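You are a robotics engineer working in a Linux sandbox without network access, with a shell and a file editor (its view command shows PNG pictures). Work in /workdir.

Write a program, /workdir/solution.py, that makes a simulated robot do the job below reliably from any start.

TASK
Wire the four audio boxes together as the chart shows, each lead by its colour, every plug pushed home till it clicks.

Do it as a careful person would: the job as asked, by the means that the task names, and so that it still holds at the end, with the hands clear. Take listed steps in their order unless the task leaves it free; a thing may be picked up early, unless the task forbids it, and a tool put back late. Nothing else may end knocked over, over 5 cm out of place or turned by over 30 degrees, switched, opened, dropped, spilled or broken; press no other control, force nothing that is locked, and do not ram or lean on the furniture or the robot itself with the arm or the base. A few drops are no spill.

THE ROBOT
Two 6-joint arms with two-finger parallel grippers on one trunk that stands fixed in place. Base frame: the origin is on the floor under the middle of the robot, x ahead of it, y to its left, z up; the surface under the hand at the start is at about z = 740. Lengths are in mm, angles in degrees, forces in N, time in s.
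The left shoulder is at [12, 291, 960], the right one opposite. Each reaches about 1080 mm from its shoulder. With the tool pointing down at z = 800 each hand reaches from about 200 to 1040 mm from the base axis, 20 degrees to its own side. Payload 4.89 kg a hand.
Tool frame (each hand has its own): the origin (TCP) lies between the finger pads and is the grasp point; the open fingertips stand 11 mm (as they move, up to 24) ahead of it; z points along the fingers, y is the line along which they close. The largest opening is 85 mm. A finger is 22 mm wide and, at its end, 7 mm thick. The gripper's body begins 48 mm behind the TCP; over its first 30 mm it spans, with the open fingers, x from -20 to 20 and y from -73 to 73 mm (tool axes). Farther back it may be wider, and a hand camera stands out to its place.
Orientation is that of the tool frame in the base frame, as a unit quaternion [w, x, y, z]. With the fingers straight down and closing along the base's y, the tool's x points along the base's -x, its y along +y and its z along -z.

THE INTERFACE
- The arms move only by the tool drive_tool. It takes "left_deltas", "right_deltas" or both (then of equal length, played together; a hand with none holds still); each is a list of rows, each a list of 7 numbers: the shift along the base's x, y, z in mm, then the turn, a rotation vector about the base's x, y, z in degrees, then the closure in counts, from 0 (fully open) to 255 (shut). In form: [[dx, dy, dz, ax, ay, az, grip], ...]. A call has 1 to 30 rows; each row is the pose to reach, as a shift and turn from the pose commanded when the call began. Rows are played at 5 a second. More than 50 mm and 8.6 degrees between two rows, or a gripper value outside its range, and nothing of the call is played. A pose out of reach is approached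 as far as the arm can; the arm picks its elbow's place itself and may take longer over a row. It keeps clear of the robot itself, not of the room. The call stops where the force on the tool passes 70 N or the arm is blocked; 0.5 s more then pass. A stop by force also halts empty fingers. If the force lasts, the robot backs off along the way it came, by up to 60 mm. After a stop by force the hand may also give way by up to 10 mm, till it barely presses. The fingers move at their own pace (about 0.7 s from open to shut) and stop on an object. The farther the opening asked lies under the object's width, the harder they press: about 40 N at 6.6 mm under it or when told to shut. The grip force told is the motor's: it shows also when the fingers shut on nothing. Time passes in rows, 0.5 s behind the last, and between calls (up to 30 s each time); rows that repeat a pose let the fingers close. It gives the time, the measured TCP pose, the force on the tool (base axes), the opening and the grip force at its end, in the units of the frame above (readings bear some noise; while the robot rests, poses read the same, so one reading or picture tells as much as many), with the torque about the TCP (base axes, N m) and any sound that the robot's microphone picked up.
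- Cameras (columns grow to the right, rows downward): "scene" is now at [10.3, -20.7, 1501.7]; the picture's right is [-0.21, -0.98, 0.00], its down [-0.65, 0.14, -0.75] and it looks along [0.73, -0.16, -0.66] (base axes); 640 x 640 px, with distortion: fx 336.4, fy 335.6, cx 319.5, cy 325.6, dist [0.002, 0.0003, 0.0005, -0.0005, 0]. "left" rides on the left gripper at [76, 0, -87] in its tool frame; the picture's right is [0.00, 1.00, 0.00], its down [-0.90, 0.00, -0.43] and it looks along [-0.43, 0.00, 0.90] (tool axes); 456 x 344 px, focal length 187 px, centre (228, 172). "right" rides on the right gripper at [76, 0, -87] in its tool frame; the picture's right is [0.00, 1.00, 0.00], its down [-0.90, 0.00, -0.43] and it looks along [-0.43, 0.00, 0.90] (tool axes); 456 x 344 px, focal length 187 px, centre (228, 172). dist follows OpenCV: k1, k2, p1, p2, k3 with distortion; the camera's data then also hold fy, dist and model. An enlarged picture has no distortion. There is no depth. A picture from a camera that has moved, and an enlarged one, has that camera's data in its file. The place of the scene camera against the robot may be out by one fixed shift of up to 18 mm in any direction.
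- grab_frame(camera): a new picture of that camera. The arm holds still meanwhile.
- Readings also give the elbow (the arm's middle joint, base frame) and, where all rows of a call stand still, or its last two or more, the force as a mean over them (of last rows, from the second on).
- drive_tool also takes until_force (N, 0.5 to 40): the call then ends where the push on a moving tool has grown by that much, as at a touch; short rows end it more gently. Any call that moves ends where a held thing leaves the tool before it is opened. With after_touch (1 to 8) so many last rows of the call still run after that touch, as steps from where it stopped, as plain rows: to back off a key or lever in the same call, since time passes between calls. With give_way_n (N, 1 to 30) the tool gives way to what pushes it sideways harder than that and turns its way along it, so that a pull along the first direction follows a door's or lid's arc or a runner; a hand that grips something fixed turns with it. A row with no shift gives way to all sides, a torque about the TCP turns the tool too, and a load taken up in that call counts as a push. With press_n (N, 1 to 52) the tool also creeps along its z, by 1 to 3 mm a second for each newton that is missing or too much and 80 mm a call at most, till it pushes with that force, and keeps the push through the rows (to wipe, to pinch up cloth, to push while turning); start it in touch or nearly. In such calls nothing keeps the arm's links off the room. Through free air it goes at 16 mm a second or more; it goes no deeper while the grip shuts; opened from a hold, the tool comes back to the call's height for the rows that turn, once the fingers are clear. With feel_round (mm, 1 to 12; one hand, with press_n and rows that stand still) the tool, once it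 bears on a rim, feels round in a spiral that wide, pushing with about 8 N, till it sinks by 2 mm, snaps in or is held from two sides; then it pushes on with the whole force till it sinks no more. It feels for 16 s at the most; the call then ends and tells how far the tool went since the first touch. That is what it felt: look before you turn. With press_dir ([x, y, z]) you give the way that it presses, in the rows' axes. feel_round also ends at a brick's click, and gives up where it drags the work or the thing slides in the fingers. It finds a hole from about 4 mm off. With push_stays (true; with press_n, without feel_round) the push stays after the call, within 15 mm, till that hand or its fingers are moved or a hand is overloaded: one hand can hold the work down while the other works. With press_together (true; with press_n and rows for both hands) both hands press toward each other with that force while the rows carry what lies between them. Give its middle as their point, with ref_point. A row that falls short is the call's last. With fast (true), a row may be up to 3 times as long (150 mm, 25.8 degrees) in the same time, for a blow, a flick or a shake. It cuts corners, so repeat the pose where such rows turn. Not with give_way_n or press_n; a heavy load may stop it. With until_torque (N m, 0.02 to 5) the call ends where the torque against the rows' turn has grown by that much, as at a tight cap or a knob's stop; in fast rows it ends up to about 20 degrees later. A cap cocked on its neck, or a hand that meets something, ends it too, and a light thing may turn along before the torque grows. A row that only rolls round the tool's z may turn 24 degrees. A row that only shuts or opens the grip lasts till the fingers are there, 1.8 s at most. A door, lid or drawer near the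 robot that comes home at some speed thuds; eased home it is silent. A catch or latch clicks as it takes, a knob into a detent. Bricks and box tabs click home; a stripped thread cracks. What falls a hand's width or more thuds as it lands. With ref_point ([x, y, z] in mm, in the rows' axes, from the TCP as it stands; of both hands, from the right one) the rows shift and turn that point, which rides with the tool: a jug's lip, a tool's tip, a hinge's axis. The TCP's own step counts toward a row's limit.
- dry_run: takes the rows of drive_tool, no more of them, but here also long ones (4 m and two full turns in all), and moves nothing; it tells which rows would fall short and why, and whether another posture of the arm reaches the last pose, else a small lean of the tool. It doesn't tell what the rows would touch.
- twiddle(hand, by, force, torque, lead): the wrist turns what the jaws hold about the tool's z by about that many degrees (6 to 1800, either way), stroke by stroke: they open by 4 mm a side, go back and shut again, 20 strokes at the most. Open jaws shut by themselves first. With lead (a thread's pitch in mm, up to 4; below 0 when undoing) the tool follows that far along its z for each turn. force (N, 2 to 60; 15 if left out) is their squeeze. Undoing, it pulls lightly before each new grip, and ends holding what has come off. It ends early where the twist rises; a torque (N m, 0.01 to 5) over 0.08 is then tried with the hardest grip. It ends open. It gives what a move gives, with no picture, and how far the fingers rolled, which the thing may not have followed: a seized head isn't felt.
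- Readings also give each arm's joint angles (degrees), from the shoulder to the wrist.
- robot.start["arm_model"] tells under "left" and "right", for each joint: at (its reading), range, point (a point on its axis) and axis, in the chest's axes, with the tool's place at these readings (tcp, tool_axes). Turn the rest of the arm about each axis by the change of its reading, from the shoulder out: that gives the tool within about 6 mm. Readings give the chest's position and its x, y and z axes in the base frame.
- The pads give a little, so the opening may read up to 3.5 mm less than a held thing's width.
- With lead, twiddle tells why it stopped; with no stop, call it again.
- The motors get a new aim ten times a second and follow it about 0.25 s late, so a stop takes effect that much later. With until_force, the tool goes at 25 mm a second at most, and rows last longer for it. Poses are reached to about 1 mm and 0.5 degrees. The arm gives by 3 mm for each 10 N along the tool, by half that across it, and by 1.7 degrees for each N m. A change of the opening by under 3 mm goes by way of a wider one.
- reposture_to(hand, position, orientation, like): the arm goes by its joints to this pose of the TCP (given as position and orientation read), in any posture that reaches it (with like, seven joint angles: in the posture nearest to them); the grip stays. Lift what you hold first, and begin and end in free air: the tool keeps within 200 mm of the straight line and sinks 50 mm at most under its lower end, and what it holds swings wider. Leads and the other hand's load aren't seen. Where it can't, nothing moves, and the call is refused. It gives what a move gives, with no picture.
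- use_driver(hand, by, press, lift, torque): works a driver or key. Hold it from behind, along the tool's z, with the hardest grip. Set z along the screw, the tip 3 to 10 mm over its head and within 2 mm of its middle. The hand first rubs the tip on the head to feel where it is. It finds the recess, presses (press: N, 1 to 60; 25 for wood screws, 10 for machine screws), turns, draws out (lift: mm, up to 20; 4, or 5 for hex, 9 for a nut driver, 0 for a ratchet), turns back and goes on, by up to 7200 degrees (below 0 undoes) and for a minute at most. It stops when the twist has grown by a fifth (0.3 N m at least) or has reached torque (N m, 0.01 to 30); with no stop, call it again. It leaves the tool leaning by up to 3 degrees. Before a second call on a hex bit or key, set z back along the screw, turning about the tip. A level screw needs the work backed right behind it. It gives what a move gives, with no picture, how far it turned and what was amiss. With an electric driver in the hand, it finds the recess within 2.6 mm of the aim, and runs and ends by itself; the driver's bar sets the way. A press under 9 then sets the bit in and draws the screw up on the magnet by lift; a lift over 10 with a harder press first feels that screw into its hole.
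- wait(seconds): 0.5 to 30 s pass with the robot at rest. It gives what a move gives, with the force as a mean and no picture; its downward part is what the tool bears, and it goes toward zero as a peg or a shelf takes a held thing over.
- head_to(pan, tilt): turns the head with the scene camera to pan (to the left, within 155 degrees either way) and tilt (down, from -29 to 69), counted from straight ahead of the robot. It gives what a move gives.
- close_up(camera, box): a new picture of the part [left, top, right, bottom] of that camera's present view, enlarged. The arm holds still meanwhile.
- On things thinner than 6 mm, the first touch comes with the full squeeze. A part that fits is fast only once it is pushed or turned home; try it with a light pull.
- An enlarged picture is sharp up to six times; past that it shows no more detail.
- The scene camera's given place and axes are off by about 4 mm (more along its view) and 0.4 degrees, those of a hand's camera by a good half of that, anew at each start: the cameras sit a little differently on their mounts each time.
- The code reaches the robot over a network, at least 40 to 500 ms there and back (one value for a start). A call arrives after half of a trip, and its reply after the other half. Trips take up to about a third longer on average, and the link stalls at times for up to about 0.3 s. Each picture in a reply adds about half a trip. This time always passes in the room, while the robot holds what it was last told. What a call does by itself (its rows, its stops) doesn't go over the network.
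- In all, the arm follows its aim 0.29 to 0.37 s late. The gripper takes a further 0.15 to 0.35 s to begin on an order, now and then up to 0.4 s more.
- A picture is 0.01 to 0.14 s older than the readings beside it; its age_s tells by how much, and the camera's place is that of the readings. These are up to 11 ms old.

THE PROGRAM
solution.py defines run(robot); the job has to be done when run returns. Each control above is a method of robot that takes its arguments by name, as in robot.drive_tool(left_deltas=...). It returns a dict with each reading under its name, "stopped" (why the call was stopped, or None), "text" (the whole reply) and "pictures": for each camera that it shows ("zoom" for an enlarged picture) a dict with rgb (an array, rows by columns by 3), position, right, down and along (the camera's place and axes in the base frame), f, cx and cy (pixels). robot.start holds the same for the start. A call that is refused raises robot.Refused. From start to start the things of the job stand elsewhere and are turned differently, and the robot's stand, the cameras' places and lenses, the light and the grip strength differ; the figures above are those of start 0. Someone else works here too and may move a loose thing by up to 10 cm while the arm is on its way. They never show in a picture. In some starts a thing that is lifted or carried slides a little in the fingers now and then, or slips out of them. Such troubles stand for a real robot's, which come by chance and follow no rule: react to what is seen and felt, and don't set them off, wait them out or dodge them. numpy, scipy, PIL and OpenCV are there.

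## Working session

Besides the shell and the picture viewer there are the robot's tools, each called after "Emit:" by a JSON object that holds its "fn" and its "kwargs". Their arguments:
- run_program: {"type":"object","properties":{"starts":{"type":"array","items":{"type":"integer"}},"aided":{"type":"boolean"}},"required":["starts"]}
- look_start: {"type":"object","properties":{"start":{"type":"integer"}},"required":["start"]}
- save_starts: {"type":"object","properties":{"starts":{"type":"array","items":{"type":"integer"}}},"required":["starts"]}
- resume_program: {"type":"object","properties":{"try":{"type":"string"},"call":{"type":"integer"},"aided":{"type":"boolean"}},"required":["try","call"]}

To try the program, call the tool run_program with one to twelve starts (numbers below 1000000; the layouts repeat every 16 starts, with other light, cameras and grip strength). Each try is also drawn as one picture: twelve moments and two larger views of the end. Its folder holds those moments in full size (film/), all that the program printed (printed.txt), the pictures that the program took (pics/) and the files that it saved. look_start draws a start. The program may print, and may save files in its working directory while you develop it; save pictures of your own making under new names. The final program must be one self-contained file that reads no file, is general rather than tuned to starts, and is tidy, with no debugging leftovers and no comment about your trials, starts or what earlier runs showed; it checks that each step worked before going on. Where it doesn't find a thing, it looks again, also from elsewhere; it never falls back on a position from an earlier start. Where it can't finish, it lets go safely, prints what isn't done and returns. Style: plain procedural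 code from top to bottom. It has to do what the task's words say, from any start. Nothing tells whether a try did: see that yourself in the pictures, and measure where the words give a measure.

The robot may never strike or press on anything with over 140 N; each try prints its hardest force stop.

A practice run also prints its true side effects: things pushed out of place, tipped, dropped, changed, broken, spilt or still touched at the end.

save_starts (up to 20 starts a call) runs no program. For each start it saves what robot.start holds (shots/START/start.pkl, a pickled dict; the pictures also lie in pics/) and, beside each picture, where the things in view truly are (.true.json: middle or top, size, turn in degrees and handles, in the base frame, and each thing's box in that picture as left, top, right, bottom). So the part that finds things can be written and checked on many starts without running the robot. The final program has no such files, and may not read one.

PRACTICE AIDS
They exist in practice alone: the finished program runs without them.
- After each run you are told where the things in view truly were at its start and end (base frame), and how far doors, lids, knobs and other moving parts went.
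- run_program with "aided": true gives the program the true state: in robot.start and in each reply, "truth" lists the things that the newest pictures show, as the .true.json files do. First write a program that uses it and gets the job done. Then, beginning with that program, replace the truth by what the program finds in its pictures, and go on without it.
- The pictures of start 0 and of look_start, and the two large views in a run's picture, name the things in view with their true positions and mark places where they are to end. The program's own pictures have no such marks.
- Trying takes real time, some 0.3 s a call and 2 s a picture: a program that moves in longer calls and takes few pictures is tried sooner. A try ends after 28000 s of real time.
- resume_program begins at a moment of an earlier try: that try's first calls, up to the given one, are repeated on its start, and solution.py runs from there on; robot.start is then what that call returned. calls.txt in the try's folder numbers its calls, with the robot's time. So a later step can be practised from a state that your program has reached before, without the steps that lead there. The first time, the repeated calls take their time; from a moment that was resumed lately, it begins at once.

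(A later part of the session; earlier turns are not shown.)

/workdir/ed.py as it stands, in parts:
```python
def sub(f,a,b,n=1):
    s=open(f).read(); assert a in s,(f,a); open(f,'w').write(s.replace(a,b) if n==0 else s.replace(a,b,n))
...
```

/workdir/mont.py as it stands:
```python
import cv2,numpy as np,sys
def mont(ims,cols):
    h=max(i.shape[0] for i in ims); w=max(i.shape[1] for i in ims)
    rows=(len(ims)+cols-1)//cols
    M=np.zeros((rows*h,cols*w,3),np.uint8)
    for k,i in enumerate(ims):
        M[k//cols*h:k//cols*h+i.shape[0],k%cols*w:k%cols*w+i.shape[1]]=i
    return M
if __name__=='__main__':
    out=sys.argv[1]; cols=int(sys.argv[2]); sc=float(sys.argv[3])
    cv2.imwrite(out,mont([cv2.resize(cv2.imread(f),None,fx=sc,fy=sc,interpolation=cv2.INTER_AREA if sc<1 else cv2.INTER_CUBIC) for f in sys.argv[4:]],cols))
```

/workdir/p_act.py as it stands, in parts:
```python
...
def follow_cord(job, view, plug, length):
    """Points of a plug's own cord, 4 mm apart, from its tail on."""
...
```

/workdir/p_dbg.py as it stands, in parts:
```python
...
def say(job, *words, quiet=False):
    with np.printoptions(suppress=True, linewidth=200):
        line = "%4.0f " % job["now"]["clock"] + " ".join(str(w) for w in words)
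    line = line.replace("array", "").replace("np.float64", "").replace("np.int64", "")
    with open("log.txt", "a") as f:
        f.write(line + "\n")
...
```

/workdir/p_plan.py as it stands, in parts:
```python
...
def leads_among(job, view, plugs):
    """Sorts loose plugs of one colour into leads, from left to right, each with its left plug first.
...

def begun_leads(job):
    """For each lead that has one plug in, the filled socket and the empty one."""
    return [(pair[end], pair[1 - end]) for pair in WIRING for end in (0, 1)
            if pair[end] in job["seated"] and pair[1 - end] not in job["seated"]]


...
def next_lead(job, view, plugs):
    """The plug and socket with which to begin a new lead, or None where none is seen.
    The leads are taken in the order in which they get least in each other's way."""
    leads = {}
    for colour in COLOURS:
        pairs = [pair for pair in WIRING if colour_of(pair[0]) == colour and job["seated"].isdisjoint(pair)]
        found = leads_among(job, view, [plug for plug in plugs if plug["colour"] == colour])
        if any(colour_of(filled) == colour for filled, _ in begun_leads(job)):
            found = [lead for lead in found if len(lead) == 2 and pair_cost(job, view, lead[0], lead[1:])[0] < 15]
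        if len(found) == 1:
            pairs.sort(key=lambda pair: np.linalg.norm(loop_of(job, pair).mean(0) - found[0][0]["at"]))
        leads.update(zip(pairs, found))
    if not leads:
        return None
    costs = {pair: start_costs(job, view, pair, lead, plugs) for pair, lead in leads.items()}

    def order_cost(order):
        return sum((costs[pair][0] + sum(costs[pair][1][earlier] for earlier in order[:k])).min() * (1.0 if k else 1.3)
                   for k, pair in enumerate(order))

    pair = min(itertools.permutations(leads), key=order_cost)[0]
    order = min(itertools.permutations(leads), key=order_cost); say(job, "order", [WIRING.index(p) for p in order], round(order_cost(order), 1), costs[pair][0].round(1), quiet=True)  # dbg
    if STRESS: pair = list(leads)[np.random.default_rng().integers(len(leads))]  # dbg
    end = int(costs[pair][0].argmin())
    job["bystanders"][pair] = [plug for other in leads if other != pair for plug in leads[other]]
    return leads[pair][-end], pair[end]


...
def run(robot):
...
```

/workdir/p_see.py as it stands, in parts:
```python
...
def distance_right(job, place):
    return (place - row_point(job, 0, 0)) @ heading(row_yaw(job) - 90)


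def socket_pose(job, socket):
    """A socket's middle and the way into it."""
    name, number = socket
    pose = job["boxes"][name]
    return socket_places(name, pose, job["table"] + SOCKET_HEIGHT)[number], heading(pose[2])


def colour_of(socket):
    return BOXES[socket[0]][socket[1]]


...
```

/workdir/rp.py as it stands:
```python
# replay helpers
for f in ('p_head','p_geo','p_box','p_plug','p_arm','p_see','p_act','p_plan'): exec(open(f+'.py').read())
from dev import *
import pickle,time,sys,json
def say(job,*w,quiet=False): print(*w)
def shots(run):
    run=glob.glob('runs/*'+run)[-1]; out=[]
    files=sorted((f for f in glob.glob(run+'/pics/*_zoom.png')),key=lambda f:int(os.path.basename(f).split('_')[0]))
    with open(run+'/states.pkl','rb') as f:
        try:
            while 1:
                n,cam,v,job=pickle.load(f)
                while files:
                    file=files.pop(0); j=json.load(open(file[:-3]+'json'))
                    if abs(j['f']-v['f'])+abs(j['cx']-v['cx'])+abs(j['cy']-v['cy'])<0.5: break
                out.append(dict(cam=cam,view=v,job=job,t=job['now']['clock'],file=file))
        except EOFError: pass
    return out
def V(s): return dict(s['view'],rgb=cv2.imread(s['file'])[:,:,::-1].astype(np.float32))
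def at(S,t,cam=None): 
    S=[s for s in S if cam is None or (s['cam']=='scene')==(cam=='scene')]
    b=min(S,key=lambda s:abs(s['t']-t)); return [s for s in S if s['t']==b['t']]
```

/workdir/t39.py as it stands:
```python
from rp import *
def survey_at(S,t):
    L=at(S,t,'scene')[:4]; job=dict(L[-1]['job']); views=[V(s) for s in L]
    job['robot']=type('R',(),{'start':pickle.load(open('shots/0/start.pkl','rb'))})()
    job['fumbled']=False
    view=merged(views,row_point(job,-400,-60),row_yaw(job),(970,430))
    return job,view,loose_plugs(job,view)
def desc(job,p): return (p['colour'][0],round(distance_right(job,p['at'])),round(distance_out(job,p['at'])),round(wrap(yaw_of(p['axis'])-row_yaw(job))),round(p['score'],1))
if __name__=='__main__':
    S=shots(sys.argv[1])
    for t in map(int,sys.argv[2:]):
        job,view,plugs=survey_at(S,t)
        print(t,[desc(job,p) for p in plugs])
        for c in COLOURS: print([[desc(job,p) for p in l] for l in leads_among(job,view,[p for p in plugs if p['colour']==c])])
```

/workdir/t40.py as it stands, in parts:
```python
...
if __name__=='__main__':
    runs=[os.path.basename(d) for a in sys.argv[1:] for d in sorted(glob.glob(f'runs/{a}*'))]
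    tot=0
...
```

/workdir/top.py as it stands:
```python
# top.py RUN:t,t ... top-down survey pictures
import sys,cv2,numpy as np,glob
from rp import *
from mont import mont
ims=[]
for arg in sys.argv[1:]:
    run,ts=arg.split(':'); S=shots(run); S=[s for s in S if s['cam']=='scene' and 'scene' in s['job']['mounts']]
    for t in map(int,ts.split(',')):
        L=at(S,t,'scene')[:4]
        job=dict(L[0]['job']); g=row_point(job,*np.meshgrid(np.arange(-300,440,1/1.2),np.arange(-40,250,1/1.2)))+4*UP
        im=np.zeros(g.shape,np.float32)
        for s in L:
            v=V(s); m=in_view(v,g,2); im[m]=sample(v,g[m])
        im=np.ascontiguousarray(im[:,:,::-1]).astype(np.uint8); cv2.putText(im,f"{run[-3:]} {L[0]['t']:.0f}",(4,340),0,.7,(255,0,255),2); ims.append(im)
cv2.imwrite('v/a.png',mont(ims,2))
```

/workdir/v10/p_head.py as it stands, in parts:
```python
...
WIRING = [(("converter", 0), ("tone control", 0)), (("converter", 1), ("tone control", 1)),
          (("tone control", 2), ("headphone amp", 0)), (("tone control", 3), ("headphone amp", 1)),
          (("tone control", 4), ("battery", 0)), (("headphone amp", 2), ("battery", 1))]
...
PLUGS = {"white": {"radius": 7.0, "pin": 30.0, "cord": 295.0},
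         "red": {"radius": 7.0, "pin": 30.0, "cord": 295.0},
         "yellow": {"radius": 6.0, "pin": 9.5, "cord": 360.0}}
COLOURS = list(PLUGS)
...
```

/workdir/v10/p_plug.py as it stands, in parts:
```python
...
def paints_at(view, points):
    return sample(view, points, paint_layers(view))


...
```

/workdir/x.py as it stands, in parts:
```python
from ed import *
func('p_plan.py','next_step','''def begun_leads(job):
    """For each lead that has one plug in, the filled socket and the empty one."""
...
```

```bash
cd /workdir && cat > seq.py <<'EOF'
import glob,re,sys
for d in sorted(sum((glob.glob('runs/'+a) for a in sys.argv[1:]),[])):
    try: L=open(d+'/log.txt').read().split('\n')
    except: continue
    goes=[]
    for l in L:
        if 's,d,yaw' in l: goes.append([l])
        elif goes: goes[-1].append(l)
    out=[]
    for g in goes:
        t='\n'.join(g); m=re.search(r"-> \('(\w)[^']*', (\d)",g[0])
        out.append(m.group(1)+m.group(2)+('' if 'home True' in t else 'U' if '   out ' in t else 'p' if ' draw ' in t else 'x'))
    print(d[5:],L[-2].split()[0],' '.join(out))
EOF
python seq.py '02[89]_start97' '02[069]_start81' '03*_start113' '032_start129' '035_start145'; echo; python seq.py '020_start91' '0*_start107' '032_start123' '035_start139'; python top.py 035_start145:306,375,451,516,649,720,791,919
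```

```text
020_start81 2036 t2 h0p h0 h2 b1 t3 h1p h1 t4 b0p b0 t0x c0 t0 c1 t1p t1p t1p t1p t1p t1p t1p t1p t1p t1p t1p t1p t1p t1p
026_start81 1238 t1p t1 c0 t0
028_start97 779 h2 b1 b0 t4 h1 t3p t3 t1 c1 c0 t0 h0 t2
029_start81 1026 h2 b1x b0 t4 h1 t3x t3p t3 t1 c1 c0 t0 t2 h0
031_start113 2173 h2 b1 b0 t4 t2 h0 t1 c1 c0 t0U t0 t1p t1 h1p t3 h1U h1p h1 t2p t2p t2U t2x t2U t2p t2 t3p t3p t3p t3p t3x t3p t3p t3p t3x t3p t3p t3p t3p t3p t3p t3p
032_start113 1489 t2 h0x h0p h0 c0 t0 t1 c1 h1 t3U t3x t3p t3x t3U t3 t0x t0U t0p t0 t1 t2 h2 b1 b0p t4 b0
032_start129 896 t1 c1 t3 h1 h2 b1 b0p t2p c0 t0 b0 t4 h0p t2 h0p h0
035_start145 919 h2 b1 b0 t4 h1 t3x t3p t3 t1 c1 c0 t0 t2 h0

020_start91 1105 t2 h0 t0 c0 h2 b1 t3 h1 t4 b0p b0x b0p b0x b0p b0p b0 c1 t1p t1
028_start107 1198 t1 c1 h1 t3 h2 b1 h0p h0 t2p t2p t2 t4 b0p b0p b0p b0p b0p b0p b0p b0 c0p c0 t0
029_start107 1669 t2 h0 t1 c1 h2 b1x c0x t0p t0p t0p t0x t0p t0x t0p t0x t0p t0x t0p t0x t0p t0x t0p t0 t4 b0p b0p b0p b0p b0 h1p h1 t3p t3p t3
030_start107 1030 t2 h0 t1 c1 h2 b1 t0 c0 t4 b0p b0 h1 t3x t3U t3 t0
032_start123 1430 t4 b0 t1 c1 t2 h0 t0p h1p b1 h2 h1x t3p h1x c0p c0 t0U t0 t1 t3p h1x h1p t3p t3 h1p h1
035_start139 3059 t2 h0 t1 c1 t0 c0 h2 b1 t4 b0p b0 t3p h1 t3x t3p t3U t3x t3p t3 t0U t0 t3x t3U t3p t3U t3 t1p t1x t1p t1U t1 t2p t2p t2 t3U t3x t3p t3x t3U t3 t1p t1 t2x t2p t2x t2p t2x t2p t2x t2p t2
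```

View /workdir/v/a.png

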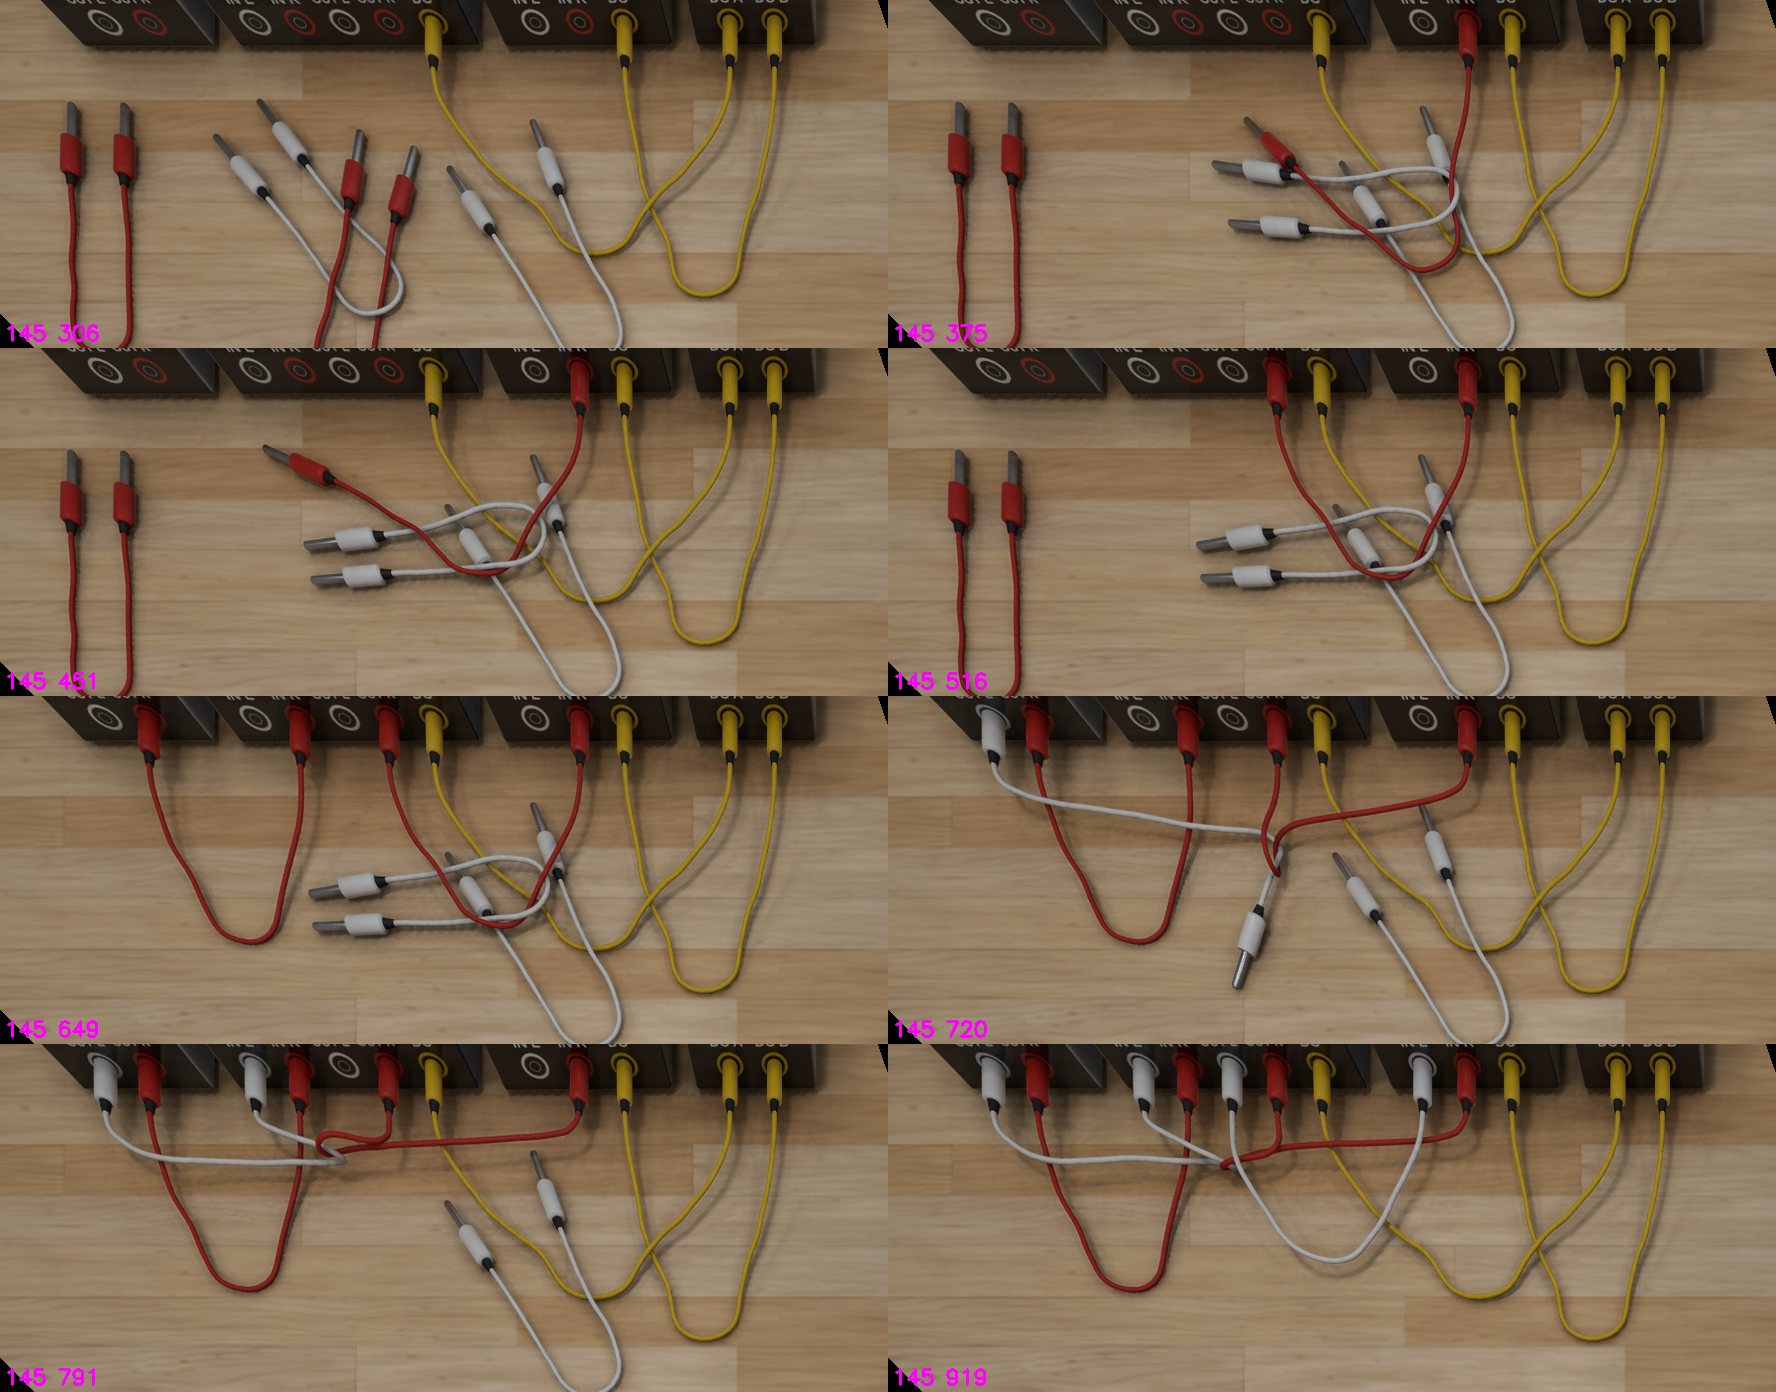

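```bash
cd /workdir && python - <<'EOF'
from ed import sub,func
sub("p_plan.py",'''def begun_leads(job):''','''def lies_over(job, view, upper, lower):
    """Whether one lead lies on top of another where their cords first cross, counted from the plugs."""
    crossings = [(np.inf, False)]
    for plugs in itertools.product(upper, lower):
        cords = [follow_cord(job, view, plug, PLUGS[plug["colour"]]["cord"] / 2) for plug in plugs]
        shown = [ndimage.minimum_filter1d(paints_at(view, cord)[:, COLOURS.index(plug["colour"])], 3)
                 for plug, cord in zip(plugs, cords)]
        for i, j in np.argwhere(np.linalg.norm(cords[0][:, None] - cords[1], axis=2) < 3):
            if min(i, j) > 1 and abs(shown[0][i] - shown[1][j]) > 0.45:
                crossings.append((i + j, shown[0][i] > shown[1][j]))
    return min(crossings)[1]


def top_leads(job, view, leads):
    """The leads that lie across one that belongs to another part of the row, and may be looped through it."""
    spans = {pair: [distance_right(job, socket_pose(job, socket)[0]) for socket in pair] for pair in leads}
    return [upper for upper, lower in itertools.permutations(leads, 2)
            if (spans[upper][0] > spans[lower][1] or spans[upper][1] < spans[lower][0])
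            and lies_over(job, view, leads[upper], leads[lower])]


def begun_leads(job):''')
sub("p_plan.py",'''    The leads are taken in the order in which they get least in each other's way."""''','''    A lead that lies across another comes first; else they are taken in the order in which they get least in
    each other's way."""''')
sub("p_plan.py",'''    pair = min(itertools.permutations(leads), key=order_cost)[0]
    order = min(itertools.permutations(leads), key=order_cost); say(job, "order", [WIRING.index(p) for p in order], round(order_cost(order), 1), costs[pair][0].round(1), quiet=True)  # dbg
''','''    firsts = ([] if job["seated"] else top_leads(job, view, leads)) or leads
    pair = min((order for order in itertools.permutations(leads) if order[0] in firsts), key=order_cost)[0]
    order = min(itertools.permutations(leads), key=order_cost); say(job, "order", [WIRING.index(p) for p in order], round(order_cost(order), 1), costs[pair][0].round(1), "top" if firsts is not leads else "", quiet=True)  # dbg
''')
EOF
cat > t44.py <<'EOF'
from t39 import *
import multiprocessing as mp
def one(run):
    S=shots(run)
    t=[int(l.split()[0]) for l in open(glob.glob('runs/*'+run)[-1]+'/log.txt') if ' survey ' in l][0]
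    job,view,plugs=survey_at(S,t)
    leads={}
    for c in COLOURS: leads.update(zip([p for p in WIRING if colour_of(p[0])==c],leads_among(job,view,[p for p in plugs if p['colour']==c])))
    over=[(WIRING.index(a),WIRING.index(b)) for a,b in itertools.permutations(leads,2) if lies_over(job,view,leads[a],leads[b])]
    return int(run.split('start')[1])%16,run,len(plugs),[WIRING.index(p) for p in top_leads(job,view,leads)],over
runs=[os.path.basename(d) for a in sys.argv[1:] for d in sorted(glob.glob(f'runs/{a}*'))]
with mp.Pool(2) as p:
    for o in sorted(p.map(one,runs)): print(*o)
EOF
export OMP_NUM_THREADS=1 OPENBLAS_NUM_THREADS=1; python t44.py 035 031 032 028
```

```text
0 028_start96 12 [] [(4, 2)]
0 031_start112 12 [] [(4, 2)]
0 032_start128 12 [] [(4, 2)]
0 035_start144 12 [] [(4, 2)]
1 028_start97 12 [3] [(2, 4), (3, 0)]
1 031_start113 12 [3] [(3, 0)]
1 032_start113 12 [3] [(3, 0)]
1 032_start129 12 [3] [(3, 0)]
1 035_start145 12 [3] [(2, 4), (3, 0)]
2 028_start98 12 [] [(4, 2)]
2 031_start114 12 [] [(4, 2)]
3 028_start99 12 [] [(2, 4)]
3 031_start115 12 [] [(2, 4)]
3 032_start131 12 [] [(2, 4)]
4 028_start100 12 [] []
4 031_start116 12 [] []
5 028_start101 12 [] [(0, 1)]
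5 031_start117 12 [] [(0, 1)]
5 032_start133 12 [] [(0, 1)]
6 028_start102 12 [] []
6 031_start118 12 [] []
6 035_start134 12 [] []
7 028_start103 12 [] []
7 031_start119 12 [] []
7 035_start135 12 [] []
8 028_start104 12 [] [(2, 4)]
8 032_start120 12 [] [(2, 4)]
8 035_start136 12 [] [(2, 4)]
9 028_start105 12 [] []
9 032_start121 12 [] []
9 035_start137 12 [] []
10 028_start106 12 [] []
10 032_start122 12 [] []
10 035_start138 12 [] []
11 028_start107 12 [3] [(3, 0)]
11 032_start123 12 [3] [(3, 0)]
11 035_start139 12 [3] [(3, 0)]
12 031_start108 12 [] []
12 032_start124 12 [] []
12 035_start140 12 [] []
13 031_start109 12 [] []
13 032_start125 12 [] []
13 035_start141 12 [] []
14 031_start110 12 [] []
14 035_start142 12 [] []
15 031_start111 12 [] [(3, 2)]
15 032_start127 12 [] [(3, 2)]
15 035_start143 12 [] [(3, 2)]
```

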